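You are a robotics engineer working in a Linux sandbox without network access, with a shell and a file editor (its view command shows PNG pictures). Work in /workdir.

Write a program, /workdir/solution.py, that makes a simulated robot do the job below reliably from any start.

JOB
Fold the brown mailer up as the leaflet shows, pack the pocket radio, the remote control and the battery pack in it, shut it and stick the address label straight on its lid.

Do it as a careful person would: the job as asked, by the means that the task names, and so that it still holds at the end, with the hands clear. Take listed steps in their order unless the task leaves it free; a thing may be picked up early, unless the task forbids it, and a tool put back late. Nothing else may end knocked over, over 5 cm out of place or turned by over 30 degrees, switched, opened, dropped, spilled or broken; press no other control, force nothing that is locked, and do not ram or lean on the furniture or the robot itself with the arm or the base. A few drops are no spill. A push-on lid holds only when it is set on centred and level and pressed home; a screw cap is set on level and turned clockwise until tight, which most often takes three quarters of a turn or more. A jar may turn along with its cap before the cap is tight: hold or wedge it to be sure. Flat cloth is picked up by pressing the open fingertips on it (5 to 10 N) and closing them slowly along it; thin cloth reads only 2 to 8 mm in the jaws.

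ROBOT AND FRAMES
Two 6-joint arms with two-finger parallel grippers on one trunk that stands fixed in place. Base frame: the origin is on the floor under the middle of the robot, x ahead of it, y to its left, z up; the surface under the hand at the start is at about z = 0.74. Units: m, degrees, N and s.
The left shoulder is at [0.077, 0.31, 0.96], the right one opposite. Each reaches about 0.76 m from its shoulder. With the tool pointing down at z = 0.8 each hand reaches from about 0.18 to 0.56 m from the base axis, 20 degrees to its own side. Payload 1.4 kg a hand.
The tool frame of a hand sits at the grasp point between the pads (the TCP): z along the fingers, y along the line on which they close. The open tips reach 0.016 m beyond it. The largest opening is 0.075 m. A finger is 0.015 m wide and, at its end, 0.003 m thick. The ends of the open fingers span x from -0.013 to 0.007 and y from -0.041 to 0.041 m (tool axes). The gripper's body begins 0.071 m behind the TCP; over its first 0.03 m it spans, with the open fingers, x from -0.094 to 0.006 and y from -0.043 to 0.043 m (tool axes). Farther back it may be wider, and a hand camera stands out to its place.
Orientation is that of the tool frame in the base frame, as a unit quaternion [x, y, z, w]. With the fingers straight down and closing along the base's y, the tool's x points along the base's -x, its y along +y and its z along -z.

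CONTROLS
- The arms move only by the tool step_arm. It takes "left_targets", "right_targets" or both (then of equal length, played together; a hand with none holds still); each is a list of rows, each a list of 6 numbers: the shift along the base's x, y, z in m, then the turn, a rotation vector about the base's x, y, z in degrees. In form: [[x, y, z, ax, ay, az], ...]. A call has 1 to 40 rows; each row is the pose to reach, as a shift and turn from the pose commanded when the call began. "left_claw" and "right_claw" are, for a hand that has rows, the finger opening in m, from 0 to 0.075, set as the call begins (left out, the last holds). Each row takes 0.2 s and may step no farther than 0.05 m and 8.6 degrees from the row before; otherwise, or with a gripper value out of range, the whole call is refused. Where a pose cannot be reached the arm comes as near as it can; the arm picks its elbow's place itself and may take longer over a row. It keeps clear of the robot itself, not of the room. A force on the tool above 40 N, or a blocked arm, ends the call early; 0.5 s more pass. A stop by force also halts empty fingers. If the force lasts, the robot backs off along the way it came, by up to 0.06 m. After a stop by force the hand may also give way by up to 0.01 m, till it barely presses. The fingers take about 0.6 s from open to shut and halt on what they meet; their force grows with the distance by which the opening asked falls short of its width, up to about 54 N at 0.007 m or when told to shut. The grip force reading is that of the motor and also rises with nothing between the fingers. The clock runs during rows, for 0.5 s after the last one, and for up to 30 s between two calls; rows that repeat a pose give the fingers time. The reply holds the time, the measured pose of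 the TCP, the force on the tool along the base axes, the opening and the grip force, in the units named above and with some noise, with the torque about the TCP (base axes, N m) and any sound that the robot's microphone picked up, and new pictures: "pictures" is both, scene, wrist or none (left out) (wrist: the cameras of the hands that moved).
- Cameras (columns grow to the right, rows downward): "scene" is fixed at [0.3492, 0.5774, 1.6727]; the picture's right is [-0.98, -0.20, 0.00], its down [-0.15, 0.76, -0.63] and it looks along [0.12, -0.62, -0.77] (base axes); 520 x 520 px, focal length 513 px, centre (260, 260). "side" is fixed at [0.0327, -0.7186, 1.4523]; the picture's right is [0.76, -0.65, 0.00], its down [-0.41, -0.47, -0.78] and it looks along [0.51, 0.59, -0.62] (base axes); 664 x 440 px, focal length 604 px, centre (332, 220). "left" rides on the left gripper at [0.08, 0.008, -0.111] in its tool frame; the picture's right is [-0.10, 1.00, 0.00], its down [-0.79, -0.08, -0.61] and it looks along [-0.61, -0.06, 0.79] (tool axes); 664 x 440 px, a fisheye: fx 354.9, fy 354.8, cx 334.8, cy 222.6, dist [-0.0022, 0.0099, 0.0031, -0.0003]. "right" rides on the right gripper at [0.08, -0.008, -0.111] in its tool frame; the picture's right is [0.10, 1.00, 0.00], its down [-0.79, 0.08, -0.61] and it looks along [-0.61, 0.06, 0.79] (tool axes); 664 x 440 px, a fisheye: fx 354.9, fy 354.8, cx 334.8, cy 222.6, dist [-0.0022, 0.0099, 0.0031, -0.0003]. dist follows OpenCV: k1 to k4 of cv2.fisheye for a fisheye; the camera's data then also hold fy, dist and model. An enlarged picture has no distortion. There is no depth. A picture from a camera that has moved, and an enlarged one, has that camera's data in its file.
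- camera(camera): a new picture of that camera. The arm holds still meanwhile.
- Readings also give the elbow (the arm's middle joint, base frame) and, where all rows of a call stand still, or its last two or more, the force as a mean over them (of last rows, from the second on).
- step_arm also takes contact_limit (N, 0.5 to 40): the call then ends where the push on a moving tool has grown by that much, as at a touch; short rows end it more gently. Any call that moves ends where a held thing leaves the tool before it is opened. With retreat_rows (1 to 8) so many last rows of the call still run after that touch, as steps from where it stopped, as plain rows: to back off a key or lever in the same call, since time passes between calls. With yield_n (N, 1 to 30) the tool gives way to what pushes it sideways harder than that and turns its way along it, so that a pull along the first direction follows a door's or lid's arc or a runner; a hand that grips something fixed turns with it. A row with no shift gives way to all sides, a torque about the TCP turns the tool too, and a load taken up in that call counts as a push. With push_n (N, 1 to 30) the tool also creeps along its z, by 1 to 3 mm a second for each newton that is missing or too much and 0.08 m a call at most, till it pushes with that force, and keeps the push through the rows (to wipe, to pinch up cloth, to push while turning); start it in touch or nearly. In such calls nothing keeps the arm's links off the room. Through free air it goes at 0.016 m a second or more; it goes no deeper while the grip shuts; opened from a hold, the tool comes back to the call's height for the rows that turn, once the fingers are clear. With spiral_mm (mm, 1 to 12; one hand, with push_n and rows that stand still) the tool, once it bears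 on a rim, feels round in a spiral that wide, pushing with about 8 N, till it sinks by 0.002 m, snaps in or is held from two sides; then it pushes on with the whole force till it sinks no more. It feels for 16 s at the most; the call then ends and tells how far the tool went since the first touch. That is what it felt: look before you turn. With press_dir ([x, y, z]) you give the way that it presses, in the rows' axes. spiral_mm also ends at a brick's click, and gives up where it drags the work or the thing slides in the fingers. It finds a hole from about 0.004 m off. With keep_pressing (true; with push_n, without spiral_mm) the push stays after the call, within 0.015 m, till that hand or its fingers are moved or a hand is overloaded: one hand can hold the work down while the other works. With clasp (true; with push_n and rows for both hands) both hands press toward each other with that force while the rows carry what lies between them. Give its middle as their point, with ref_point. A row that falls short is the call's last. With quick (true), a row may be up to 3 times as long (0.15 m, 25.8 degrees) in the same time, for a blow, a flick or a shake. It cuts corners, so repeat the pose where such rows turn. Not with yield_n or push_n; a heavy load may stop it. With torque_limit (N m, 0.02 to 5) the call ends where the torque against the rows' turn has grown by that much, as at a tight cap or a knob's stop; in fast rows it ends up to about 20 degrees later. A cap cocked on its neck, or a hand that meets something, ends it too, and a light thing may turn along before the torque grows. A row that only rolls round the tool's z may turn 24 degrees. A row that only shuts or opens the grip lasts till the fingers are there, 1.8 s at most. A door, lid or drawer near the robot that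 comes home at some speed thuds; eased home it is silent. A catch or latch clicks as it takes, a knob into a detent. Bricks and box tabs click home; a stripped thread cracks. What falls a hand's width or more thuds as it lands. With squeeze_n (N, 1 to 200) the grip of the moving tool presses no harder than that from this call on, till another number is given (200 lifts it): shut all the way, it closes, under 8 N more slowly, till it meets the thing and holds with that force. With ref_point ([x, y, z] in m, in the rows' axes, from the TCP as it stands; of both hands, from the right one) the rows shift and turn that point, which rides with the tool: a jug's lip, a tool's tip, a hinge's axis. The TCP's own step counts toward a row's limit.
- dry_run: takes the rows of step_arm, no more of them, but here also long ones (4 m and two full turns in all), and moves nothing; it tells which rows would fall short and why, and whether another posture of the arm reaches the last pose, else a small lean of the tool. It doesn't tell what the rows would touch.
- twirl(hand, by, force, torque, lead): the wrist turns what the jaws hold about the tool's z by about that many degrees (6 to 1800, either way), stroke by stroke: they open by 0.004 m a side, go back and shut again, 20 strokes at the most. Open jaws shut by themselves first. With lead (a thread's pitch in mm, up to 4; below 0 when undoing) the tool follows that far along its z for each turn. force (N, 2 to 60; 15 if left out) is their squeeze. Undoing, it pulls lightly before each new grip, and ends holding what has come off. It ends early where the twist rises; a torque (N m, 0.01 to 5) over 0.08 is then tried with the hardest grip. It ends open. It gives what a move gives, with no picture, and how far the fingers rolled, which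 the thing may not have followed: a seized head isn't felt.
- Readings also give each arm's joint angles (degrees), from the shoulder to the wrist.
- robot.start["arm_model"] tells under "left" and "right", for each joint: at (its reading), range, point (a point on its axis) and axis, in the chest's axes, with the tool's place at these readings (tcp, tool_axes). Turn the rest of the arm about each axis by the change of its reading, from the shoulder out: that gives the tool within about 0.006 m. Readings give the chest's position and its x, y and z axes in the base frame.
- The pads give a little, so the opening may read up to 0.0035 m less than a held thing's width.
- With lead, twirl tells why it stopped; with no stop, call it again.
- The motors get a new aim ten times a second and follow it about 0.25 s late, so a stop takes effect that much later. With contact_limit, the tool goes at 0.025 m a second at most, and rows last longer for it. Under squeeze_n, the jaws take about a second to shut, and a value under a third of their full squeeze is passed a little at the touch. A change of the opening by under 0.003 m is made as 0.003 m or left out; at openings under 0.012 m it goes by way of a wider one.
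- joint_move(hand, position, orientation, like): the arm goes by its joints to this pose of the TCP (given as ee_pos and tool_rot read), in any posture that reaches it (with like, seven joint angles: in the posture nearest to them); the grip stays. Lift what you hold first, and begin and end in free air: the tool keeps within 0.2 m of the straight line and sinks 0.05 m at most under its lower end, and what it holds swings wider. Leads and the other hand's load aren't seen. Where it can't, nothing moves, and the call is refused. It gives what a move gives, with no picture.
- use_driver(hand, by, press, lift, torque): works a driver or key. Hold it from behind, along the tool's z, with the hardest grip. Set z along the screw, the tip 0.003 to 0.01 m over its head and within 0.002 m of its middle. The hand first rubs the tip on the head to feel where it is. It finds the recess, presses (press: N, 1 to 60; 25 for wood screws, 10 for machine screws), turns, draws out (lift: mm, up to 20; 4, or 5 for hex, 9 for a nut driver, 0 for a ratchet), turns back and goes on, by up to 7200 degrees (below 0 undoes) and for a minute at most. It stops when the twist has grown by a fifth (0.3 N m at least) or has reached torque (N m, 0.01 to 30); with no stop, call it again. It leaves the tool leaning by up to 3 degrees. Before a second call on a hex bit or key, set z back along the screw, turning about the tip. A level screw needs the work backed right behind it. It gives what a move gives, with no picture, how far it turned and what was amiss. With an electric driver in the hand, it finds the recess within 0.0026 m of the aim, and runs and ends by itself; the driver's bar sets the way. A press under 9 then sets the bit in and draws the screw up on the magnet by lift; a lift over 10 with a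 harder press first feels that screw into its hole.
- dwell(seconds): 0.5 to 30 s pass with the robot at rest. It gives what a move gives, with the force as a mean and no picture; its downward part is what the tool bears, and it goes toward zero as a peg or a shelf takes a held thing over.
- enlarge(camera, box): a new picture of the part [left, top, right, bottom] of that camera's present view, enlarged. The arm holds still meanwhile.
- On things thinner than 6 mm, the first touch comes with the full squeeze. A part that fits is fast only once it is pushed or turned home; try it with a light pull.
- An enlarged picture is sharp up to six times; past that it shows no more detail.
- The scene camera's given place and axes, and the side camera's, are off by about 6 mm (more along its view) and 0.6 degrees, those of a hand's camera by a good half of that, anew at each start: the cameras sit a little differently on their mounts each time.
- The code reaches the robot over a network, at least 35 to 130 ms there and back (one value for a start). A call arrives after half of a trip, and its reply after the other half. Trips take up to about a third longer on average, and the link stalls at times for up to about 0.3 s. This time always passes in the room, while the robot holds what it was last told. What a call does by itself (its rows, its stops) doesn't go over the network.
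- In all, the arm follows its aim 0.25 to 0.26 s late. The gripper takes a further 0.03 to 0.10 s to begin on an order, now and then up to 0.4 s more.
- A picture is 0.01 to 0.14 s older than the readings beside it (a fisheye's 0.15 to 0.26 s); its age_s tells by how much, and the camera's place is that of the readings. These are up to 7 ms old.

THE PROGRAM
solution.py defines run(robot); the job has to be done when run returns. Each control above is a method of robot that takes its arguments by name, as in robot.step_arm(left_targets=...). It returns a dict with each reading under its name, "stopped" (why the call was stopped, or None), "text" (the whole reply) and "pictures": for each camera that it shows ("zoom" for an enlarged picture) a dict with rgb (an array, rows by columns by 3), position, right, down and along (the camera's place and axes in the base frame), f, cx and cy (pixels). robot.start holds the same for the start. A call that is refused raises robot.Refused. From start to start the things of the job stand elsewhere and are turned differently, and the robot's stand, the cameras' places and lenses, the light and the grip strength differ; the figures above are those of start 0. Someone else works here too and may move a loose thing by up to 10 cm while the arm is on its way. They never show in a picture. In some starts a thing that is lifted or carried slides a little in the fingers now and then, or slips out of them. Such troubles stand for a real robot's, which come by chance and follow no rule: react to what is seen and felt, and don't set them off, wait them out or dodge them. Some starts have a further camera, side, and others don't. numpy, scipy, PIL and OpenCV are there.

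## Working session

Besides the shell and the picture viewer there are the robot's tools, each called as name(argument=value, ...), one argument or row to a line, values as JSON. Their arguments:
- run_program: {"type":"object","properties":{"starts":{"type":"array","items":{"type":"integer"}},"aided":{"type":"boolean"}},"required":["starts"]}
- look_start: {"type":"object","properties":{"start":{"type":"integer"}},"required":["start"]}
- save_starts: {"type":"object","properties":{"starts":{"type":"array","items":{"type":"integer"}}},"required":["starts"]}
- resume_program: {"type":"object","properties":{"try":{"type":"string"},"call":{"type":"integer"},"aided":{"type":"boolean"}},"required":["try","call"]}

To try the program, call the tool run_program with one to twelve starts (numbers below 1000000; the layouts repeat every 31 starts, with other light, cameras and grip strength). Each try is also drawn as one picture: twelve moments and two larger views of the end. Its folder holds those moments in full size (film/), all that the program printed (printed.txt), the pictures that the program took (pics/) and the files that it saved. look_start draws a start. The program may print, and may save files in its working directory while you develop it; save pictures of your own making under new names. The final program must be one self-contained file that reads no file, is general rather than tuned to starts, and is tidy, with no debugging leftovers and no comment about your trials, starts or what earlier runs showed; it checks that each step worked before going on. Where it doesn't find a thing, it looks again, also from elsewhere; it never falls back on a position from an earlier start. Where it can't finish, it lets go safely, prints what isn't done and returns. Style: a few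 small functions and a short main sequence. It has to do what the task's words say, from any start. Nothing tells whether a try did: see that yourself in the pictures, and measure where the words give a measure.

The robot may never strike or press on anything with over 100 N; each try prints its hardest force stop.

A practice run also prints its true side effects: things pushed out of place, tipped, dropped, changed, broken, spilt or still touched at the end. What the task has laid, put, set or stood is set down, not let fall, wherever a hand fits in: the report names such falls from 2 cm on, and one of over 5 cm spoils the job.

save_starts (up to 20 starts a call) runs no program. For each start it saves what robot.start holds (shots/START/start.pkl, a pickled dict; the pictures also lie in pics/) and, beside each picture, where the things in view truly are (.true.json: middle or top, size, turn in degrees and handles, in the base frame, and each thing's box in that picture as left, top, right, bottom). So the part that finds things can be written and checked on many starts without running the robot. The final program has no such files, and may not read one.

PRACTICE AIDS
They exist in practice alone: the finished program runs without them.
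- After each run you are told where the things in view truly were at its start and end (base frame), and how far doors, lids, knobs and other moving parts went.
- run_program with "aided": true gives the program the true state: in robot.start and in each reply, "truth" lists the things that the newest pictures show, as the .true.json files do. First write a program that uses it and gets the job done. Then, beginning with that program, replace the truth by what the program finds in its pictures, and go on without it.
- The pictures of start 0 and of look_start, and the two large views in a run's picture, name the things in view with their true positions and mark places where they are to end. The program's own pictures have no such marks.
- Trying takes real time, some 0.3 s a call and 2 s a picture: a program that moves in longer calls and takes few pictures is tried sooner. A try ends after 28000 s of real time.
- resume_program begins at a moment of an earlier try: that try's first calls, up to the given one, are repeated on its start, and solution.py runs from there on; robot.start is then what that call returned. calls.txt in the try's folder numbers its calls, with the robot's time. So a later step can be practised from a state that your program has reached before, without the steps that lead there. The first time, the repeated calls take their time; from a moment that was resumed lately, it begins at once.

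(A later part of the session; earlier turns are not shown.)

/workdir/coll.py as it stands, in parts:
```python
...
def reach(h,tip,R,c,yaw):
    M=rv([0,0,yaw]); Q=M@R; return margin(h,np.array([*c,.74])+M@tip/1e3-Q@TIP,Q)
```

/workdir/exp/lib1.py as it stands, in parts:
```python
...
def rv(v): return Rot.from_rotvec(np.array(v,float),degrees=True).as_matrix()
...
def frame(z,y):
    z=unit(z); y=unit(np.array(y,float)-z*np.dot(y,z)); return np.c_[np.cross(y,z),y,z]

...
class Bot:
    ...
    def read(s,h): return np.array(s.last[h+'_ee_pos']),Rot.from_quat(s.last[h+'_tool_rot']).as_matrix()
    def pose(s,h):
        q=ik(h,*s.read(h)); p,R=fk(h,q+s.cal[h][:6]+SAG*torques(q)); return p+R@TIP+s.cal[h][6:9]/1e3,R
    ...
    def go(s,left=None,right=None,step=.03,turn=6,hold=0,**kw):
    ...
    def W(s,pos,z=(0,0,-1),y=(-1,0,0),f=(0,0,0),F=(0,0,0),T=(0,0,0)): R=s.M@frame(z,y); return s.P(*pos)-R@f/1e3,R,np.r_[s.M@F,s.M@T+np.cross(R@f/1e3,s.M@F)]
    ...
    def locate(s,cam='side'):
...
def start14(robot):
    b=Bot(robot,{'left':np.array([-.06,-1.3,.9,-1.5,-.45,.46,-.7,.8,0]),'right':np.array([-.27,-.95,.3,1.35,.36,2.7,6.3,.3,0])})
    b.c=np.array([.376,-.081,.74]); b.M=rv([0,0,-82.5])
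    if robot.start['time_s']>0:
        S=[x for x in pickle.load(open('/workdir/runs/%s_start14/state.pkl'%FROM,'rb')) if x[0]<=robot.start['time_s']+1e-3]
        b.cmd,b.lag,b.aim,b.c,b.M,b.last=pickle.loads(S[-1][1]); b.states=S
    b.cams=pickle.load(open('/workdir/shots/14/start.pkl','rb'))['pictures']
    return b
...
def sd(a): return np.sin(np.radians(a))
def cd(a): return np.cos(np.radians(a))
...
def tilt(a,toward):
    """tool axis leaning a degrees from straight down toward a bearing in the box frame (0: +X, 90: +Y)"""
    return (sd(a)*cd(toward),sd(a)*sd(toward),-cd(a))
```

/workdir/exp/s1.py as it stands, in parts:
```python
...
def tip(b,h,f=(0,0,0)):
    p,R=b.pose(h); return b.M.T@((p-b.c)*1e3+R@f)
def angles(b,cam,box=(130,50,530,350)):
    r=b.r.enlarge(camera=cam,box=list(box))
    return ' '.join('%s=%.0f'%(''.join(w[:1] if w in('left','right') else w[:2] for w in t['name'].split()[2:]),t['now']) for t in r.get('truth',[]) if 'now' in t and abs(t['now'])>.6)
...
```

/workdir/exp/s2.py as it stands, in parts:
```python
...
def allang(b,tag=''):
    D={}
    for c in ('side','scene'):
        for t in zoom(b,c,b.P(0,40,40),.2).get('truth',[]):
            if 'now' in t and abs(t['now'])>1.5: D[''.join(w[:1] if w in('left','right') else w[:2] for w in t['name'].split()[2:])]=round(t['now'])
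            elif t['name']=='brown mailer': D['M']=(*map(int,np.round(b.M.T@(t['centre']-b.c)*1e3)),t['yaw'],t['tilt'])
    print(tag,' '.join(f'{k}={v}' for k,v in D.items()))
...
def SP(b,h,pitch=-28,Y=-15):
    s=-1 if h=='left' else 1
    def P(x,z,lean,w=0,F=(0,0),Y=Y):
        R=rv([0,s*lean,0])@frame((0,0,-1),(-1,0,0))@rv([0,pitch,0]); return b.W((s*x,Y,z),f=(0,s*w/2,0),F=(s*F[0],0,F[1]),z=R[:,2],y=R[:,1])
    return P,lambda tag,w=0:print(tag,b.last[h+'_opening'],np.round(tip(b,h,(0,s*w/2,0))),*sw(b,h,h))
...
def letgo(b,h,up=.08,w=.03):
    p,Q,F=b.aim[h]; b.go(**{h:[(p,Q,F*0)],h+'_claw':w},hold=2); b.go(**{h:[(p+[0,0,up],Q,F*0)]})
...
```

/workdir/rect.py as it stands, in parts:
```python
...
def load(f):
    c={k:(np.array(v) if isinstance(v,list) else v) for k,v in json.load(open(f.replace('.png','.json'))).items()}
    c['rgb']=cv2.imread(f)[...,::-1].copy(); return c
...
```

View /workdir/v/a.png

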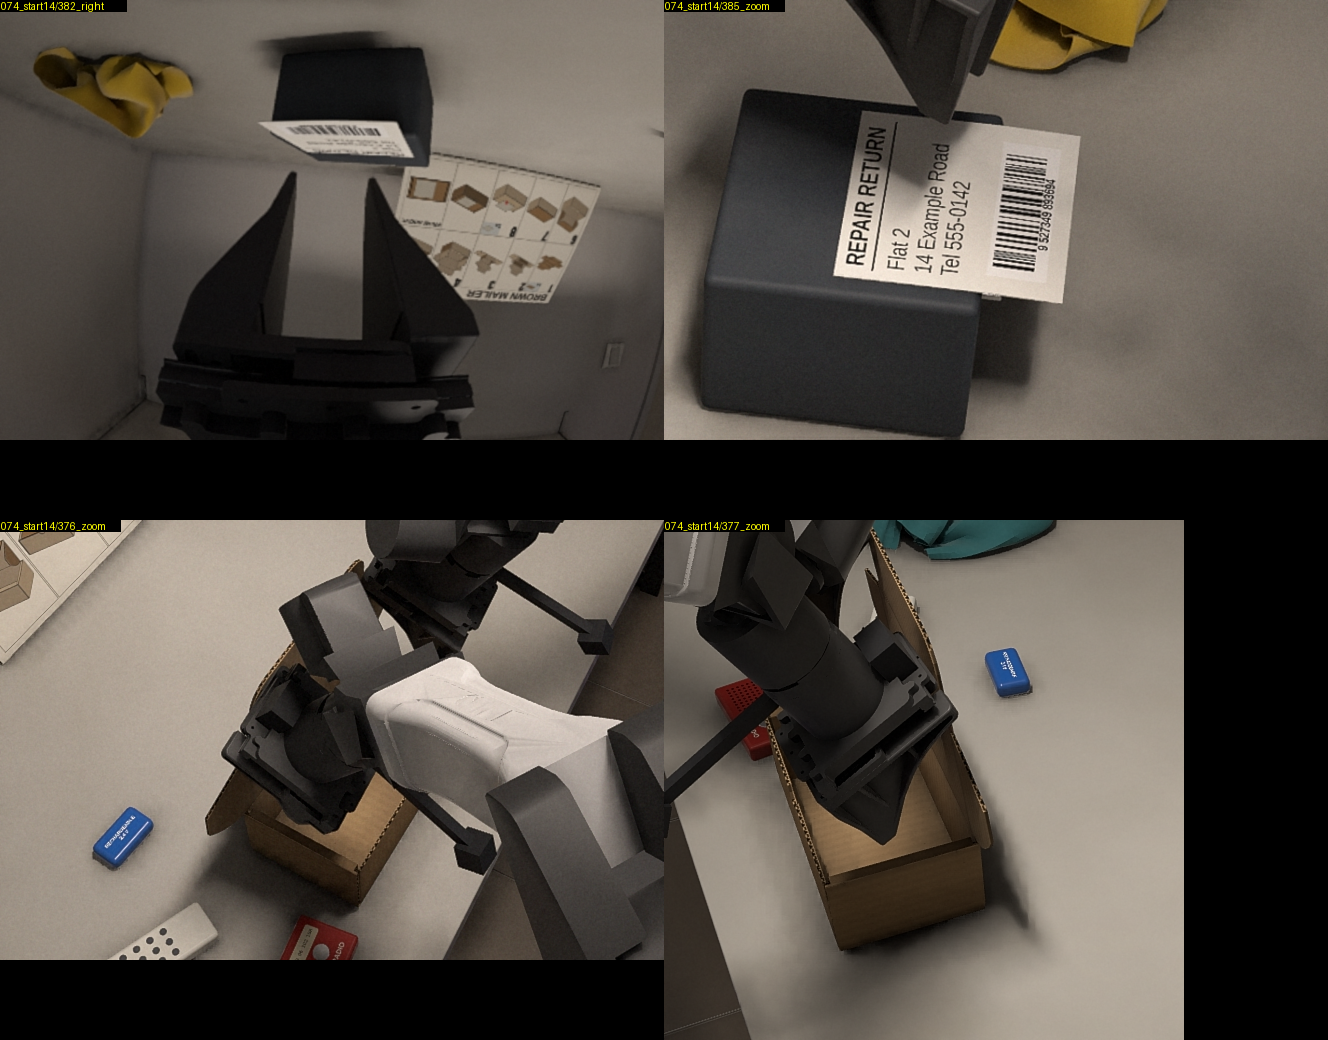

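```bash
cd /workdir
python3 - <<'E'
import json,glob,numpy as np
for n in range(31):
    D={}
    for f in glob.glob(f'shots/{n}/pics/*.true.json'):
        d=json.load(open(f)); d=d if isinstance(d,list) else d.get('things',d)
        for t in d: D.setdefault(t['name'],t)
    o=f'{n:2d}'
    for k in ('brown mailer','pocket radio','remote control','battery pack','address label'):
        t=D.get(k)
        o+=' | %3.0f %4.0f %4.0f'%(t['centre'][0]*1e3,t['centre'][1]*1e3,t['yaw']) if t else ' |      -      '
    print(o,'|',[k for k in D if not any(s in k for s in('mailer','radio','remote','battery','label'))])
E
```

```text
 0 | 453 -140 -129 | 407  209  -94 | 486  251  -89 | 594  232  -75 | 534 -466  -98 | []
 1 | 327   22  -88 | 295  326  -97 | 406  359  -92 | 472  336  -71 | 389 -352  -75 | []
 2 | 409 -117  -87 | 410  188  -93 | 496  210  -99 | 588  146 -115 | 504 -500  -99 | []
 3 | 389  -14  -63 | 342  296 -126 | 447  323  -91 | 548  296  -84 | 487 -308  -94 | ['duster']
 4 | 308 -177  -99 | 282  183  -70 | 381  214  -89 | 452  145  -79 | 397 -510  -84 | []
 5 | 434  -62  -76 | 390  290 -102 | 479  273  -97 | 564  252 -100 | 522 -347 -117 | []
 6 | 429 -142  -69 | 387  153 -112 | 477  200  -95 | 549  162  -62 | 479 -516  -94 | []
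 7 | 378 -108 -119 | 345  229  -86 | 434  238  -83 | 544  210 -120 | 442 -450  -83 | []
 8 | 412    6  -97 | 314  320  -84 | 417  363  -92 | 484  338  -85 | 462 -326  -75 | []
 9 | 421 -152 -131 | 346  181  -77 | 424  210  -97 | 535  143 -104 | 469 -514  -72 | ['teal shorts']
10 | 421  -69 -112 | 367  249  -88 | 514  334 -117 | 559  215  -98 | 522 -373 -107 | []
11 | 466  -55 -100 | 404  333  -87 | 490  340  -94 | 570  271  -62 | 532 -379  -61 | ['duster']
12 | 339 -135  -74 | 257  160  -88 | 415  179  -83 | 474  138  -89 | 444 -490  -90 | ['teal shorts']
13 | 459  -84  -93 | 377  274 -111 | 483  279  -72 | 561  243 -101 | 548 -413 -102 | ['duster', 'teal shorts']
14 | 376  -81  -82 | 334  216  -82 | 462  275 -116 | 545  192  -96 | 449 -428  -71 | []
15 | 368 -130 -109 | 334  198  -84 | 427  250 -108 | 528  233  -71 | 479 -481  -86 | []
16 | 378  -42  -68 | 282  334  -78 | 401  322 -119 | 492  337  -84 | 406 -369  -66 | []
17 | 458  -55  -73 | 422  284  -88 | 549  278 -101 | 624  289  -94 | 551 -448  -58 | ['duster']
18 | 362 -121 -125 | 299  159  -99 | 402  204  -61 | 488  151  -96 | 411 -520  -94 | []
19 | 333   57  -61 | 277  386  -74 | 372  427  -88 | 490  335  -67 | 385 -313  -82 | []
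20 | 478   22  -96 | 449  329  -86 | 535  375  -94 | 599  262 -115 | 592 -301 -103 | []
21 | 374 -118  -71 | 354  218  -90 | 426  280  -96 | 515  176  -67 | 429 -439  -69 | []
22 | 308  -44  -83 | 282  286  -60 | 394  275  -70 | 492  228 -122 | 442 -397  -57 | []
23 | 301 -111  -71 | 288  216  -76 | 412  271  -91 | 483  208  -53 | 428 -467  -94 | []
24 | 317  -11 -109 | 273  306  -81 | 365  380  -86 | 452  289 -108 | 383 -373  -63 | []
25 | 397   40  -98 | 418  331  -92 | 498  332  -75 | 587  335 -108 | 505 -324 -126 | ['duster']
26 | 391    7  -97 | 257  347 -107 | 347  388  -81 | 497  361  -68 | 422 -282 -114 | ['duster']
27 | 314   35 -102 | 297  339 -110 | 382  385  -90 | 446  337  -91 | 393 -326  -84 | []
28 | 309 -168 -108 | 304  187  -80 | 382  184  -93 | 452  171 -108 | 458 -490  -64 | []
29 | 378  -37 -105 | 325  247 -113 | 417  302  -98 | 500  260  -63 | 434 -381  -72 | []
30 | 420 -148  -92 | 349  184  -79 | 433  194  -79 | 517  112  -52 | 435 -468  -90 | []
```

```bash
cd /workdir && cat > exp/s3.py <<'E'
def T(b,name,cams=('side','scene')):
    for c in cams:
        for t in b.r.camera(camera=c).get('truth',[]):
            if t['name']==name: return t
def pack(b,xy,yaw,width,goal,pitch,zrel=0):
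    h='left'; y=np.array([cd(yaw),sd(yaw),0]); R=frame((0,0,-1),y)@rv([0,pitch,0]); Z=np.zeros(6); p=np.array([*xy,.74]); up=np.array([0,0,1e-3]); low=2.5+6*abs(sd(pitch))
    b.go(left=[(p+up*130,R,Z),(p+up*30,R,Z)],left_claw=min(75,width+24)/1e3); b.go(left=[(p+up*low,R,Z)],step=.008)
    r=b.go(left=[(p+up*low,R,Z)],left_claw=0,squeeze_n=30,hold=4); print('grip',r['left_opening'],np.round((b.pose(h)[0]-p)*1e3,1))
    P,show=SP(b,h,pitch,goal[1]); x=-goal[0]
    r=b.go(left=[(p+up*115,R,Z),P(x,115,0),P(x,low+zrel+12,0)]); r=b.go(left=[P(x,low+zrel+3,0)],step=.005); print('place',r['left_opening'],np.round(tip(b,h),1),np.round(r['left_ft_force']))
    b.go(left=[P(x,low+zrel+3,0)],left_claw=(width+8)/1e3,hold=2); b.go(left=[P(x,120,0)],step=.02,pictures='wrist')
E
sed -i 's#exp/s2.py exp#exp/s2.py exp/s3.py exp#' mk
cat > exp/e33.py <<'E'
FROM='074'
def run(robot):
    b=start14(robot); W=b.W
    b.go(right=[W((250,-30,200),z=tilt(20,170),y=(-1,0,0))])
    pack(b,(.336,.222),-84-90,54,(-27,0),-15)
    pack(b,(.545,.192),-96+180,52,(50,0),-35)
    pack(b,(.462,.275),-116-90,38,(0,0),-15,16)
    b.go(left=[W((-200,-30,200),z=tilt(20,10),y=(-1,0,0))]); allang(b); b.locate()
E
./mk e33 330
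```

```text
dry ok 27 calls
```

resume_program(
  try="runs/074_start14",
  call=330,
  aided=true,
)

```text
start 14: the program ran to its end; ended at 434 s after 27 calls; force stops 0; side effects: none; picture: runs/075_start14/film.png
truly, at the start (base frame, m): brown mailer middle [0.376, -0.081, 0.741], turned -82.0 degrees; pocket radio middle [0.334, 0.216, 0.748], turned -82.0 degrees; brown mailer inside top [0.38, -0.08, 0.743], turned -82.0 degrees; remote control middle [0.462, 0.275, 0.748], turned -116.0 degrees; battery pack middle [0.545, 0.192, 0.748], turned -96.0 degrees; address label middle [0.449, -0.428, 0.815], turned -71.0 degrees; brown mailer front wall middle [0.289, -0.093, 0.741], turned to 0.0 degrees (shut 90.0, open 0.0); brown mailer right front ear middle [0.306, -0.21, 0.741], turned to -0.0 degrees (shut 90.0, open 0.0); brown mailer right outer wall middle [0.393, -0.212, 0.741], turned to -0.0 degrees (shut 90.0, open 0.0); brown mailer left front ear middle [0.274, 0.025, 0.741], turned to -0.0 degrees (shut 90.0, open 0.0); brown mailer right wall top middle [0.398, -0.249, 0.741], turned to 0.0 degrees (shut 90.0, open 0.0); brown mailer back wall middle [0.463, -0.069, 0.741], turned to -0.0 degrees (shut 90.0, open 0.0); brown mailer left outer wall middle [0.358, 0.05, 0.741], turned to -0.0 degrees (shut 90.0, open 0.0); brown mailer right back ear middle [0.477, -0.187, 0.741], turned to 0.0 degrees (shut 90.0, open 0.0); brown mailer right inner wall middle [0.403, -0.286, 0.741], turned to 0.0 degrees (shut 90.0, open 0.0); brown mailer left wall top middle [0.353, 0.087, 0.741], turned to 0.0 degrees (shut 90.0, open 0.0)
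truly, at the end (base frame, m): brown mailer middle [0.497, 0.027, 0.741], turned -105.0 degrees; pocket radio middle [0.508, 0.062, 0.751], turned 158.0 degrees; brown mailer inside top [0.501, 0.025, 0.743], turned -105.0 degrees; remote control middle [0.375, 0.045, 0.748], turned 172.0 degrees; battery pack middle [0.377, -0.004, 0.748], turned -93.0 degrees; address label middle [0.449, -0.428, 0.815], turned -71.0 degrees; brown mailer right lid wing middle [0.521, -0.096, 0.862], turned to -0.6 degrees (shut 90.0, open 0.0); brown mailer right wall top middle [0.473, -0.066, 0.81], turned to 85.6 degrees (shut 90.0, open 0.0); brown mailer left wall top middle [0.522, 0.119, 0.809], turned to 90.7 degrees (shut 90.0, open 0.0); brown mailer right outer wall middle [0.472, -0.069, 0.776], turned to 89.6 degrees (shut 90.0, open 0.0); brown mailer right inner wall middle [0.474, -0.062, 0.777], turned to 93.8 degrees (shut 90.0, open 0.0); brown mailer left lid wing middle [0.579, 0.121, 0.862], turned to -1.5 degrees (shut 90.0, open 0.0); brown mailer left outer wall middle [0.522, 0.122, 0.776], turned to 89.6 degrees (shut 90.0, open 0.0); brown mailer left inner wall middle [0.521, 0.115, 0.776], turned to 88.7 degrees (shut 90.0, open 0.0); brown mailer front wall middle [0.445, 0.04, 0.775], turned to 90.8 degrees (shut 90.0, open 0.0); brown mailer tuck flap middle [0.548, 0.013, 0.945], turned to -0.7 degrees (shut 90.0, open 0.0)
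truly, parts that move: brown mailer front wall turns from 90 (shut) to 0 (open) degrees: 0 at the start, 0 to 90.8 on the way, 90.8 at the end; brown mailer right front ear turns from 90 (shut) to 0 (open) degrees: -0 at the start, -0 to 90 on the way, 89.5 at the end; brown mailer right outer wall turns from 90 (shut) to 0 (open) degrees: -0 at the start, -0 to 90.4 on the way, 89.6 at the end; brown mailer left front ear turns from 90 (shut) to 0 (open) degrees: -0 at the start, -0 to 89.7 on the way, 89.5 at the end; brown mailer right wall top turns from 90 (shut) to 0 (open) degrees: 0 at the start, 0 to 85.6 on the way, 85.6 at the end; brown mailer back wall turns from 90 (shut) to 0 (open) degrees: -0 at the start, -0 to 89.2 on the way, 89.2 at the end; brown mailer left outer wall turns from 90 (shut) to 0 (open) degrees: -0 at the start, -0 to 90.1 on the way, 89.6 at the end; brown mailer right back ear turns from 90 (shut) to 0 (open) degrees: 0 at the start, 0 to 0 on the way, 0 at the end
grip 0.0535 [-0.2 -0.1  2.4]
place 0.0535 [-19.2  13.   25.4] [-1.  1.  9.]
grip 0.051 [2.2 0.5 8.1]
place 0.051 [52.3 -0.4 11. ] [-0.  0.  2.]
grip 0.0372 [-0.1  0.7  2.9]
place 0.0375 [ 8.8  9.8 39.8] [-2.  1.  8.]
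 M=(17, 116, 1, -105.0, 0) rwato=86 rfrea=90 lwato=91 rouwa=90 rinwa=94 louwa=90 linwa=89 frwa=91
```

View /workdir/runs/075_start14/film.png

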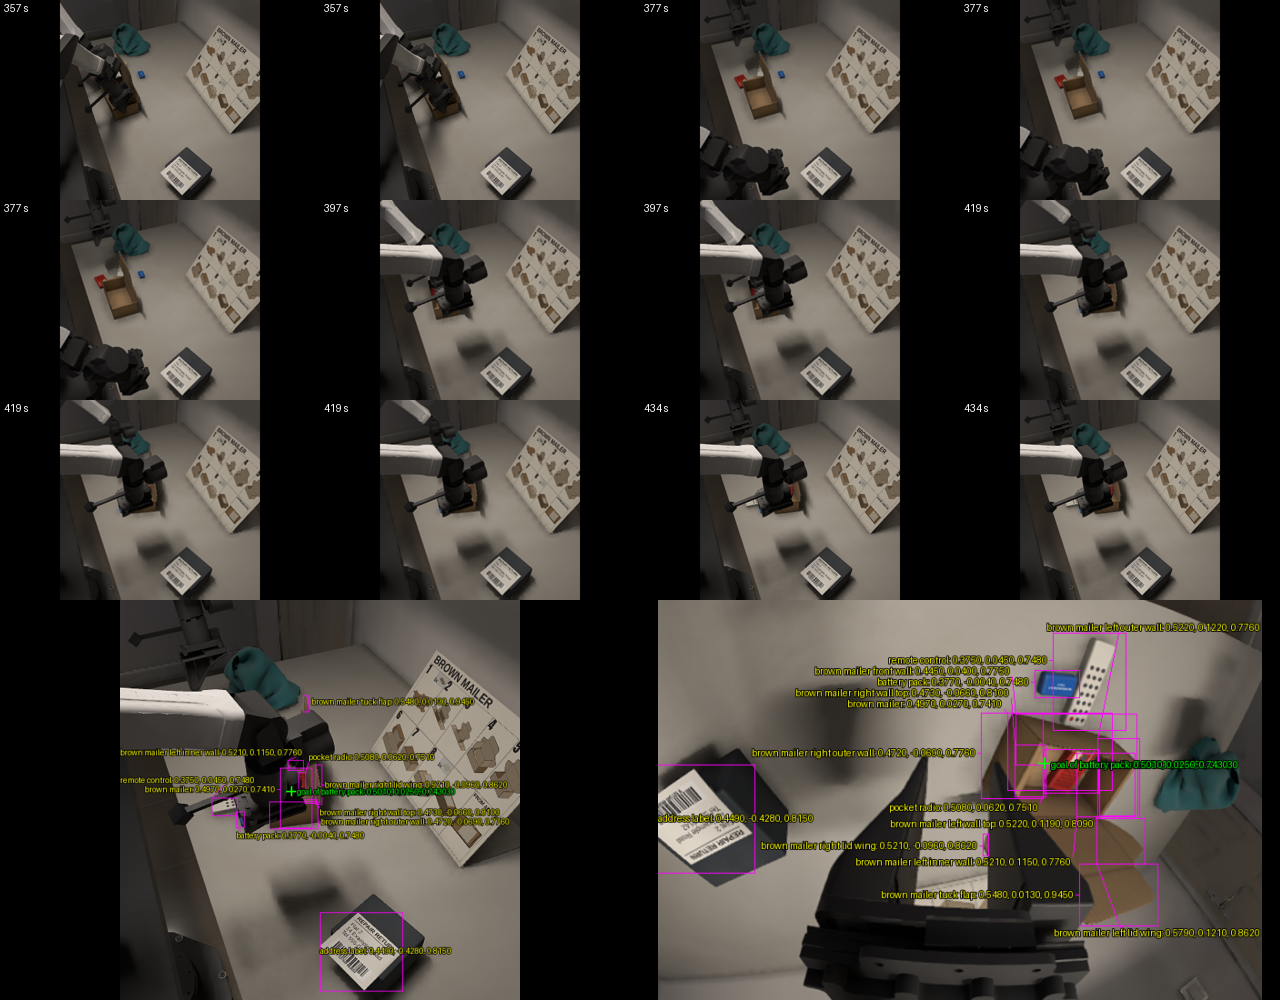

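```bash
cd /workdir && cat coll.py; ls runs/075_start14/film; sed -n 330,345p runs/075_start14/calls.txt
```

```text
"""design aid: clearance between gripper and card, in the box frame (mm)"""
import numpy as np, cv2
from scipy.spatial import cKDTree
exec(open('/workdir/exp/lib1.py').read()); exec(open('/workdir/exp/model.py').read())
def boxpts(lo,hi,d=5):
    g=[np.linspace(a,b,max(2,int((b-a)/d)+1)) for a,b in zip(lo,hi)]; P=np.stack(np.meshgrid(*g),-1).reshape(-1,3)
    return P[((P<=np.array(lo)+1e-6)|(P>=np.array(hi)-1e-6)).any(1)]
def grip(w,h='right'):
    F=[]
    for s in (-1,1):
        P=[]
        for z in np.arange(16,-58,-3.):
            x0=np.interp(-z,[-16,0,20,35,45,50,60],[-6,-24,-43,-58,-75,-93,-93]); t=np.interp(-z,[-16,10,55],[2.5,5,22])
            P+=[(x,s*(w/2+y),z-16) for x in np.linspace(x0,5.5,max(2,int((5.5-x0)/4))) for y in (0,t)]
        F.append(np.array(P))
    B=boxpts((-97,-48,-101),(6,48,-76)); a=np.radians(np.arange(0,360,15))
    C=np.array([(-44.4+30*np.cos(t),30*np.sin(t),z) for t in a for z in np.arange(-215,-100,8)])
    cy=-8 if h=='right' else 8; K=boxpts((66,cy-13,-150),(94,cy+13,-122)); R=np.array([(x,cy,-136) for x in range(-18,70,5)])
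    return F[0],F[1],np.r_[B,C,K,R]
_PP={}
for n,(_,_,_,P) in PANELS.items():
    P=np.array(P,np.float32); lo,hi=P.min(0),P.max(0); G=np.stack(np.meshgrid(np.arange(lo[0],hi[0],3),np.arange(lo[1],hi[1],3)),-1).reshape(-1,2)
    G=G[[cv2.pointPolygonTest(P,(float(x),float(y)),False)>=0 for x,y in G]]
    E=np.concatenate([np.linspace(a,b,int(np.linalg.norm(b-a)/2)+2) for a,b in zip(P,np.roll(P,-1,0))]); G=np.r_[G,E]; _PP[n]=np.c_[G,np.zeros(len(G))]
def card(ang):
    F=panel_frames(ang); return {n:_PP[n]@R.T+t*1e3+[0,0,1.3] for n,(R,t) in F.items()}
def place(G,tip,R): return G@R.T+tip
def clear(T,G):
    """T: dict of trees; G points -> {panel: distance}"""
    return {n:round(float(t.query(G,distance_upper_bound=60)[0].min()),0) for n,t in T.items()}
def trees(ang,skip=()): return {n:cKDTree(p) for n,p in card(ang).items() if n not in skip}
def near(T,G,k=3):
    d=clear(T,G); d['table']=round(float(G[:,2].min()),0); return ' '.join('%s:%.0f'%(n,v) for n,v in sorted(d.items(),key=lambda x:x[1])[:k])
def draw(ang,Gs,fn='v/a.png',views=((0,0),(90,0),(0,90),(35,25))):
    C=card(ang); out=[]
    for az,el in views:
        R=rv([el-90,0,0])@rv([0,0,-az]); im=np.full((420,520,3),255,np.uint8)
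        for P,col in [(p,(60+hash(n)%90,120+hash(n)%60,190)) for n,p in C.items()]+[(g,((40,40,40),(200,60,60),(60,160,60))[i%3]) for i,g in enumerate(Gs)]:
            u=(P-[0,30,90])@R.T*.8; u=np.c_[260+u[:,0],210-u[:,1]].astype(int); ok=(u>=0).all(1)&(u[:,0]<520)&(u[:,1]<420); im[u[ok,1],u[ok,0]]=col
        out.append(im)
    cv2.imwrite(fn,np.vstack([np.hstack(out[:2]),np.hstack(out[2:])]))
def reach(h,tip,R,c,yaw):
    M=rv([0,0,yaw]); Q=M@R; return margin(h,np.array([*c,.74])+M@tip/1e3-Q@TIP,Q)
00_357s.png
01_357s.png
02_377s.png
03_377s.png
04_377s.png
05_397s.png
06_397s.png
07_419s.png
08_419s.png
09_419s.png
10_434s.png
11_434s.png
330 379.4 s enlarge
331 381.8 s step_arm
332 386.8 s step_arm
333 388.1 s step_arm
334 390.7 s step_arm
335 396.3 s step_arm
336 397.2 s step_arm
337 398.6 s step_arm
338 400.4 s step_arm
339 403.2 s step_arm
340 404.6 s step_arm
341 407.2 s step_arm
342 411.1 s step_arm
343 412.1 s step_arm
344 413.5 s step_arm
345 415.2 s step_arm
```

```bash
cd /workdir
python3 - <<'E'
s=open('/workdir/exp/s3.py').read()
s=s.replace("P,show=SP(b,h,pitch,goal[1]); x=-goal[0]","Q=frame((0,0,-1),(0,-1,0))@rv([0,pitch,0]); x=goal[0]; P=lambda x,z,_:b.W((x,goal[1],z),z=Q[:,2],y=Q[:,1])")
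s+='''
def lid_back(b,h,X=-45,to=-58,s=90):
    def P(t,off=0,F=0):
        d=np.array([0,-sd(t),cd(t)]); n=np.array([0,cd(t),sd(t)])
        return b.W(np.array([X,54,69.5])+d*s-n*(off+5),z=tilt(52,65),y=(-1,.4,0),F=n*F)
    b.go(**{h:[P(5,40)],h+'_claw':0}); b.go(**{h:[P(t,F=1.5) for t in np.linspace(5,to,10)]},step=.012,hold=8); print('back',np.round(tip(b,h)),angles(b,h))
    b.go(**{h:[P(t) for t in np.linspace(to,0,6)]}); allang(b,'rest')
'''
open('/workdir/exp/s3.py','w').write(s)
E
cat > exp/e33.py <<'E'
FROM='074'
def run(robot):
    b=start14(robot); W=b.W; P,show=SP(b,'right')
    b.go(right=[W((250,-30,200),z=tilt(20,170),y=(-1,0,0)),P(95,120,0),P(95,34,0)],right_claw=.035); b.go(right=[P(95,34,0),P(95,34,0,F=(0,-8))],right_claw=0,squeeze_n=200,hold=3); show('anchor')
    lid_back(b,'left'); b.go(left=[W((-200,-30,200),z=tilt(20,10),y=(-1,0,0))])
    letgo(b,'right',.09); b.go(right=[W((250,-30,200),z=tilt(20,170),y=(-1,0,0))]); b.locate()
    pack(b,(.336,.222),-84-90,54,(-27,0),-15)
    pack(b,(.545,.192),-96-90,30,(50,0),-35) if 0 else pack(b,(.545,.192),-96+180,52,(50,0),-35)
    pack(b,(.462,.275),-116-90,38,(0,0),-15,16)
    b.go(left=[W((-200,-30,200),z=tilt(20,10),y=(-1,0,0))]); allang(b); b.locate()
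E
./mk e33 330
```

```text
  File "/workdir/solution.py", line 43, in go
    if not (np.all(q>LIM[:,0]+1) and np.all(q<LIM[:,1]-1)): raise RuntimeError(f'reach {h} {np.round(s.M.T@(w[0]-s.c)*1e3)} {q}')
                                                            ^^^^^^^^^^^^^^^^^^^^^^^^^^^^^^^^^^^^^^^^^^^^^^^^^^^^^^^^^^^^^^^^^^^^^
RuntimeError: reach left [-124.  -34.  115.] [ 24.3688  17.6992 108.4456  62.3449 103.7064 117.991 ]
```

```bash
cd /workdir && sed -i 's/Q=frame((0,0,-1),(0,-1,0))@rv(\[0,pitch,0\]); x=goal/Q=frame((0,0,-1),(0,1,0))@rv([0,pitch,0]); x=goal/' exp/s3.py && sed -i 's/-84-90/-84+90/; s/-116-90/-116+90/' exp/e33.py && ./mk e33 330
```

```text
dry ok 41 calls
```

resume_program(
  try="runs/074_start14",
  call=330,
  aided=true,
)

```text
start 14: the program ran to its end; ended at 462 s after 42 calls; force stops 0; side effects: none; picture: runs/076_start14/film.png
truly, at the start (base frame, m): brown mailer middle [0.376, -0.081, 0.741], turned -82.0 degrees; pocket radio middle [0.334, 0.216, 0.748], turned -82.0 degrees; brown mailer inside top [0.38, -0.08, 0.743], turned -82.0 degrees; remote control middle [0.462, 0.275, 0.748], turned -116.0 degrees; battery pack middle [0.545, 0.192, 0.748], turned -96.0 degrees; address label middle [0.449, -0.428, 0.815], turned -71.0 degrees; brown mailer front wall middle [0.289, -0.093, 0.741], turned to 0.0 degrees (shut 90.0, open 0.0); brown mailer right front ear middle [0.306, -0.21, 0.741], turned to -0.0 degrees (shut 90.0, open 0.0); brown mailer right outer wall middle [0.393, -0.212, 0.741], turned to -0.0 degrees (shut 90.0, open 0.0); brown mailer left front ear middle [0.274, 0.025, 0.741], turned to -0.0 degrees (shut 90.0, open 0.0); brown mailer right wall top middle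 [0.398, -0.249, 0.741], turned to 0.0 degrees (shut 90.0, open 0.0); brown mailer back wall middle [0.463, -0.069, 0.741], turned to -0.0 degrees (shut 90.0, open 0.0); brown mailer left outer wall middle [0.358, 0.05, 0.741], turned to -0.0 degrees (shut 90.0, open 0.0); brown mailer right back ear middle [0.477, -0.187, 0.741], turned to 0.0 degrees (shut 90.0, open 0.0); brown mailer right inner wall middle [0.403, -0.286, 0.741], turned to 0.0 degrees (shut 90.0, open 0.0); brown mailer left wall top middle [0.353, 0.087, 0.741], turned to 0.0 degrees (shut 90.0, open 0.0)
truly, at the end (base frame, m): brown mailer middle [0.386, 0.04, 0.741], turned -91.0 degrees; pocket radio middle [0.412, 0.07, 0.751], turned -91.0 degrees; brown mailer inside top [0.39, 0.04, 0.743], turned -91.0 degrees; remote control middle [0.367, 0.05, 0.759], turned -91.0 degrees; address label middle [0.449, -0.428, 0.815], turned -71.0 degrees; brown mailer left lid wing middle [0.464, 0.15, 0.858], turned to -1.5 degrees (shut 90.0, open 0.0); brown mailer left wall top middle [0.388, 0.135, 0.809], turned to 91.1 degrees (shut 90.0, open 0.0); brown mailer right lid wing middle [0.458, -0.074, 0.858], turned to -0.6 degrees (shut 90.0, open 0.0); brown mailer right wall top middle [0.383, -0.055, 0.81], turned to 85.4 degrees (shut 90.0, open 0.0); brown mailer left front ear middle [0.358, 0.136, 0.774], turned to 89.5 degrees (shut 90.0, open 0.0); brown mailer left outer wall middle [0.388, 0.138, 0.776], turned to 89.6 degrees (shut 90.0, open 0.0); brown mailer left inner wall middle [0.388, 0.131, 0.776], turned to 88.3 degrees (shut 90.0, open 0.0); brown mailer right outer wall middle [0.383, -0.059, 0.776], turned to 89.6 degrees (shut 90.0, open 0.0); brown mailer right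 front ear middle [0.353, -0.054, 0.774], turned to 89.5 degrees (shut 90.0, open 0.0); brown mailer right inner wall middle [0.384, -0.051, 0.777], turned to 94.0 degrees (shut 90.0, open 0.0); brown mailer right back ear middle [0.414, -0.056, 0.774], turned to 89.5 degrees (shut 90.0, open 0.0)
truly, parts that move: brown mailer front wall turns from 90 (shut) to 0 (open) degrees: 0 at the start, 0 to 89.3 on the way, 89.1 at the end; brown mailer right front ear turns from 90 (shut) to 0 (open) degrees: -0 at the start, -0 to 89.5 on the way, 89.5 at the end; brown mailer right outer wall turns from 90 (shut) to 0 (open) degrees: -0 at the start, -0 to 90 on the way, 89.6 at the end; brown mailer left front ear turns from 90 (shut) to 0 (open) degrees: -0 at the start, -0 to 90 on the way, 89.5 at the end; brown mailer right wall top turns from 90 (shut) to 0 (open) degrees: 0 at the start, 0 to 85.6 on the way, 85.4 at the end; brown mailer back wall turns from 90 (shut) to 0 (open) degrees: -0 at the start, -0 to 89.4 on the way, 89.4 at the end; brown mailer left outer wall turns from 90 (shut) to 0 (open) degrees: -0 at the start, -0 to 90.3 on the way, 89.6 at the end; brown mailer right back ear turns from 90 (shut) to 0 (open) degrees: 0 at the start, 0 to 89.5 on the way, 89.5 at the end
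anchor 0.0087 [ 93. -18.  32.] [90.0, 85.6, 94.8, 89.5, None, 89.2, 89.2] 92.0 0.5
back [-44. 123. 119.] rinwa=95 rouwa=90 rwato=86 li=-47 frwa=89 bawa=85 lwato=92
rest M=(-3, 1, 1, -92.0, 0) rinwa=95 rouwa=90 rwato=86 li=-24 frwa=89 lwato=92 bawa=88
grip 0.0535 [-0.6  0.2  2.8]
place 0.0535 [-27.5  -0.9   6.4] [-0. -0.  2.]
grip 0.0364 [24.8 -8.3 39.2]
STOP stopped in row 3 (left hand): the held thing left the tool; the commanded pose is now the measured one
place 0.0 [46.8  4.9 12. ] [-4.  2.  3.]
grip 0.0375 [-2.   3.4  1.3]
place 0.0375 [-1.5 -3.9 21.5] [-0. -0.  2.]
 M=(11, 4, 1, -91.0, 0) lwato=91 rwato=85 lfrea=90 louwa=90 linwa=88 rouwa=90 rfrea=90 rinwa=94
```

```bash
cd /workdir
cat >> exp/s3.py <<'E'
def lidpt(t,X,s,m): return np.array([X,54,69.5])+s*np.array([0,-sd(t),cd(t)])+m*np.array([0,-cd(t),-sd(t)])
def wings(b,t0,t1=50,lean=52,top=102):
    def P(sg,t,ph,d,s,F=0,G=0,out=0):
        o=1.4+out; X=87.3+d*cd(ph)+(o+2)*sd(ph); m=d*sd(ph)-(o+6)*cd(ph); mm=lidpt(t,0,0,1)-lidpt(t,0,0,0)
        return b.W(lidpt(t,sg*X,s,m),z=tilt(lean,90+sg*90),y=(-1,0,0),F=F*(mm*cd(ph)-np.array([sg,0,0])*sd(ph))+G*mm)
    both=lambda f,**k:b.go(left=f(-1),right=f(1),**k)
    show=lambda tag:(print(tag,np.round(tip(b,'left')),np.round(tip(b,'right')),end=' '),allang(b))
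    both(lambda sg:[P(sg,t0,0,100,110,out=14),P(sg,t0,0,85,62,out=14),P(sg,t0,0,52,62,out=10)],left_claw=0,right_claw=0); show('behind')
    for A in ((0,10,20,30,45),(60,75,90,top)):
        both(lambda sg:[P(sg,t0,a,np.interp(a,[0,60,100],[52,34,28]),np.interp(a,[0,100],[62,70]),F=a/40) for a in A],step=.008,hold=1); show(A[-1])
    for A in np.array_split(np.linspace(t0,t1,10),2):
        both(lambda sg:[P(sg,t,top,28,70,F=3,G=.6) for t in A],step=.008,hold=2); show(A[-1])
    both(lambda sg:[P(sg,t1,top,28,70,out=25),P(sg,t1,90,28,110,out=90)],step=.015); show('rest')
E
cat > exp/e34.py <<'E'
FROM='076'
def run(robot):
    b=start14(robot); wings(b,-24); b.locate()
E
./mk e34 372
```

```text
  File "/workdir/solution.py", line 43, in go
    if not (np.all(q>LIM[:,0]+1) and np.all(q<LIM[:,1]-1)): raise RuntimeError(f'reach {h} {np.round(s.M.T@(w[0]-s.c)*1e3)} {q}')
                                                            ^^^^^^^^^^^^^^^^^^^^^^^^^^^^^^^^^^^^^^^^^^^^^^^^^^^^^^^^^^^^^^^^^^^^^
RuntimeError: reach left [-187.  118.  161.] [ -8.6209  70.2778  24.871   98.8717  39.6448 -17.099 ]
```

resume_program(
  try="runs/076_start14",
  call=372,
  aided=true,
)

```text
start 14: the program crashed; ended at 462 s after 0 calls; force stops 0; side effects: none; picture: runs/077_start14/film.png
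truly, at the start (base frame, m): brown mailer middle [0.376, -0.081, 0.741], turned -82.0 degrees; pocket radio middle [0.334, 0.216, 0.748], turned -82.0 degrees; brown mailer inside top [0.38, -0.08, 0.743], turned -82.0 degrees; remote control middle [0.462, 0.275, 0.748], turned -116.0 degrees; battery pack middle [0.545, 0.192, 0.748], turned -96.0 degrees; address label middle [0.449, -0.428, 0.815], turned -71.0 degrees; brown mailer front wall middle [0.289, -0.093, 0.741], turned to 0.0 degrees (shut 90.0, open 0.0); brown mailer right front ear middle [0.306, -0.21, 0.741], turned to -0.0 degrees (shut 90.0, open 0.0); brown mailer right outer wall middle [0.393, -0.212, 0.741], turned to -0.0 degrees (shut 90.0, open 0.0); brown mailer left front ear middle [0.274, 0.025, 0.741], turned to -0.0 degrees (shut 90.0, open 0.0); brown mailer right wall top middle [0.398, -0.249, 0.741], turned to 0.0 degrees (shut 90.0, open 0.0); brown mailer back wall middle [0.463, -0.069, 0.741], turned to -0.0 degrees (shut 90.0, open 0.0); brown mailer left outer wall middle [0.358, 0.05, 0.741], turned to -0.0 degrees (shut 90.0, open 0.0); brown mailer right back ear middle [0.477, -0.187, 0.741], turned to 0.0 degrees (shut 90.0, open 0.0); brown mailer right inner wall middle [0.403, -0.286, 0.741], turned to 0.0 degrees (shut 90.0, open 0.0); brown mailer left wall top middle [0.353, 0.087, 0.741], turned to 0.0 degrees (shut 90.0, open 0.0)
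truly, at the end (base frame, m): brown mailer middle [0.386, 0.04, 0.741], turned -91.0 degrees; pocket radio middle [0.412, 0.07, 0.751], turned -91.0 degrees; brown mailer inside top [0.39, 0.04, 0.743], turned -91.0 degrees; remote control middle [0.367, 0.05, 0.759], turned -91.0 degrees; battery pack middle [0.563, 0.192, 0.748], turned -83.0 degrees; address label middle [0.449, -0.428, 0.815], turned -71.0 degrees; brown mailer left lid wing middle [0.464, 0.15, 0.858], turned to -1.5 degrees (shut 90.0, open 0.0); brown mailer left wall top middle [0.388, 0.135, 0.809], turned to 91.1 degrees (shut 90.0, open 0.0); brown mailer right lid wing middle [0.458, -0.074, 0.858], turned to -0.6 degrees (shut 90.0, open 0.0); brown mailer right wall top middle [0.383, -0.055, 0.81], turned to 85.4 degrees (shut 90.0, open 0.0); brown mailer left front ear middle [0.358, 0.136, 0.774], turned to 89.5 degrees (shut 90.0, open 0.0); brown mailer left outer wall middle [0.388, 0.138, 0.776], turned to 89.6 degrees (shut 90.0, open 0.0); brown mailer left inner wall middle [0.388, 0.131, 0.776], turned to 88.3 degrees (shut 90.0, open 0.0); brown mailer right outer wall middle [0.383, -0.059, 0.776], turned to 89.6 degrees (shut 90.0, open 0.0); brown mailer right inner wall middle [0.384, -0.051, 0.777], turned to 94.0 degrees (shut 90.0, open 0.0); brown mailer tuck flap middle [0.492, 0.037, 0.935], turned to 0.2 degrees (shut 90.0, open 0.0)
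truly, parts that move: brown mailer front wall turns from 90 (shut) to 0 (open) degrees: 0 at the start, 0 to 89.3 on the way, 89.1 at the end; brown mailer right front ear turns from 90 (shut) to 0 (open) degrees: -0 at the start, -0 to -0 on the way, -0 at the end; brown mailer right outer wall turns from 90 (shut) to 0 (open) degrees: -0 at the start, -0 to 90 on the way, 89.6 at the end; brown mailer left front ear turns from 90 (shut) to 0 (open) degrees: -0 at the start, -0 to 89.5 on the way, 89.5 at the end; brown mailer right wall top turns from 90 (shut) to 0 (open) degrees: 0 at the start, 0 to 85.6 on the way, 85.4 at the end; brown mailer back wall turns from 90 (shut) to 0 (open) degrees: -0 at the start, -0 to 89.4 on the way, 89.4 at the end; brown mailer left outer wall turns from 90 (shut) to 0 (open) degrees: -0 at the start, -0 to 90.3 on the way, 89.6 at the end; brown mailer right back ear turns from 90 (shut) to 0 (open) degrees: 0 at the start, 0 to 0 on the way, 0 at the end
Traceback (most recent call last):
  File "solution.py", line 415, in run
    b=start14(robot); wings(b,-24); b.locate()
                      ~~~~~^^^^^^^
  File "solution.py", line 407, in wings
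    both(lambda sg:[P(sg,t0,0,100,110,out=14),P(sg,t0,0,85,62,out=14),P(sg,t0,0,52,62,out=10)],left_claw=0,right_claw=0); show('behind')
    ~~~~^^^^^^^^^^^^^^^^^^^^^^^^^^^^^^^^^^^^^^^^^^^^^^^^^^^^^^^^^^^^^^^^^^^^^^^^^^^^^^^^^^^^^^^^^^^^^^^^^^^^^^^^^^^^^^^^
  File "solution.py", line 405, in <lambda>
    both=lambda f,**k:b.go(left=f(-1),right=f(1),**k)
                      ~~~~^^^^^^^^^^^^^^^^^^^^^^^^^^^
  File "solution.py", line 43, in go
    if not (np.all(q>LIM[:,0]+1) and np.all(q<LIM[:,1]-1)): raise RuntimeError(f'reach {h} {np.round(s.M.T@(w[0]-s.c)*1e3)} {q}')
                                                            ^^^^^^^^^^^^^^^^^^^^^^^^^^^^^^^^^^^^^^^^^^^^^^^^^^^^^^^^^^^^^^^^^^^^^
RuntimeError: reach left [-187.  118.  161.] [ -8.6209  70.2778  24.871   98.8717  39.6448 -17.099 ]
```

```bash
cd /workdir && cat > /tmp/r.py <<'E'
exec(open('/workdir/coll.py').read())
def lidpt(t,X,s,m): return np.array([X,54,69.5])+s*np.array([0,-sd(t),cd(t)])+m*np.array([0,-cd(t),-sd(t)])
for cx in (.34,.39,.42):
  for cy in (0,-.1):
    for lean,be in ((52,0),(52,15),(52,30),(65,0),(65,15),(35,0),(35,25)):
        o=[]
        for h,sg in(('left',-1),('right',1)):
            R=frame(tilt(lean,90+sg*(90-be)),(-1,0,0))
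            o+=[round(reach(h,p,R,(cx,cy),-90)) for p in (lidpt(-24,sg*165,62,-20),lidpt(-24,sg*139,62,-18),lidpt(-24,sg*84,70,28),lidpt(50,sg*84,70,28))]
        print(cx,cy,lean,be,o)
E
python3 /tmp/r.py
```

```text
0.34 0 52 0 [36, 36, 37, 38, 36, 36, 37, 38]
0.34 0 52 15 [38, 40, 44, 33, 38, 40, 44, 33]
0.34 0 52 30 [46, 48, 45, 23, 46, 48, 45, 23]
0.34 0 65 0 [23, 23, 24, 25, 23, 23, 24, 25]
0.34 0 65 15 [25, 27, 33, 25, 25, 27, 33, 25]
0.34 0 35 0 [35, 37, 43, 53, 35, 37, 43, 53]
0.34 0 35 25 [58, 60, 62, 40, 58, 60, 62, 40]
0.34 -0.1 52 0 [38, 39, 42, 45, 15, 21, 33, 36]
0.34 -0.1 52 15 [45, 47, 52, 40, 36, 36, 37, 37]
0.34 -0.1 52 30 [53, 54, 53, 34, 39, 40, 44, 23]
0.34 -0.1 65 0 [25, 26, 31, 34, 2, 10, 24, 25]
0.34 -0.1 65 15 [34, 36, 44, 32, 23, 23, 24, 24]
0.34 -0.1 35 0 [43, 44, 47, 60, 23, 26, 33, 51]
0.34 -0.1 35 25 [64, 64, 64, 52, 47, 50, 54, 37]
0.39 0 52 0 [27, 33, 37, 37, 27, 33, 37, 37]
0.39 0 52 15 [38, 39, 43, 44, 38, 39, 43, 44]
0.39 0 52 30 [46, 48, 54, 34, 46, 48, 54, 34]
0.39 0 65 0 [23, 23, 24, 24, 23, 23, 24, 24]
0.39 0 65 15 [25, 27, 32, 33, 25, 27, 32, 33]
0.39 0 35 0 [25, 28, 35, 55, 25, 28, 35, 55]
0.39 0 35 25 [52, 54, 57, 52, 52, 54, 57, 52]
0.39 -0.1 52 0 [37, 38, 41, 43, 5, 11, 26, 36]
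0.39 -0.1 52 15 [44, 45, 50, 52, 34, 36, 37, 37]
0.39 -0.1 52 30 [55, 57, 64, 44, 39, 41, 44, 34]
0.39 -0.1 65 0 [24, 25, 29, 31, -12, -1, 21, 24]
0.39 -0.1 65 15 [33, 35, 42, 43, 23, 23, 24, 24]
0.39 -0.1 35 0 [32, 33, 38, 58, 13, 17, 26, 46]
0.39 -0.1 35 25 [57, 57, 58, 63, 42, 45, 50, 49]
0.42 0 52 0 [19, 25, 37, 37, 19, 25, 37, 37]
0.42 0 52 15 [38, 39, 43, 44, 38, 39, 43, 44]
0.42 0 52 30 [46, 48, 53, 41, 46, 48, 53, 41]
0.42 0 65 0 [16, 23, 24, 24, 16, 23, 24, 24]
0.42 0 65 15 [26, 27, 31, 32, 26, 27, 31, 32]
0.42 0 35 0 [17, 20, 29, 52, 17, 20, 29, 52]
0.42 0 35 25 [48, 49, 53, 59, 48, 49, 53, 59]
0.42 -0.1 52 0 [37, 37, 40, 42, -99, 0, 21, 36]
0.42 -0.1 52 15 [43, 45, 49, 52, 30, 36, 38, 37]
0.42 -0.1 52 30 [54, 56, 62, 50, 39, 41, 44, 42]
0.42 -0.1 65 0 [24, 25, 29, 30, -99, -99, 16, 24]
0.42 -0.1 65 15 [32, 35, 41, 44, 23, 23, 24, 24]
0.42 -0.1 35 0 [22, 19, 30, 56, 3, 8, 21, 42]
0.42 -0.1 35 25 [52, 52, 53, 70, 38, 41, 47, 57]
```

```bash
cd /workdir && sed -i 's/z=tilt(lean,90+sg\*90),y=(-1,0,0),F=F\*(mm/z=tilt(lean,90+sg*78),y=(-1,0,0),F=F*(mm/; s/P(sg,t0,0,100,110,out=14),P(sg,t0,0,85,62,out=14),P(sg,t0,0,52,62,out=10)/P(sg,t0,0,110,90,out=-40),P(sg,t0,0,90,62,out=14),P(sg,t0,0,52,62,out=12)/' exp/s3.py && ./mk e34 372
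```

```text
dry ok 20 calls
```

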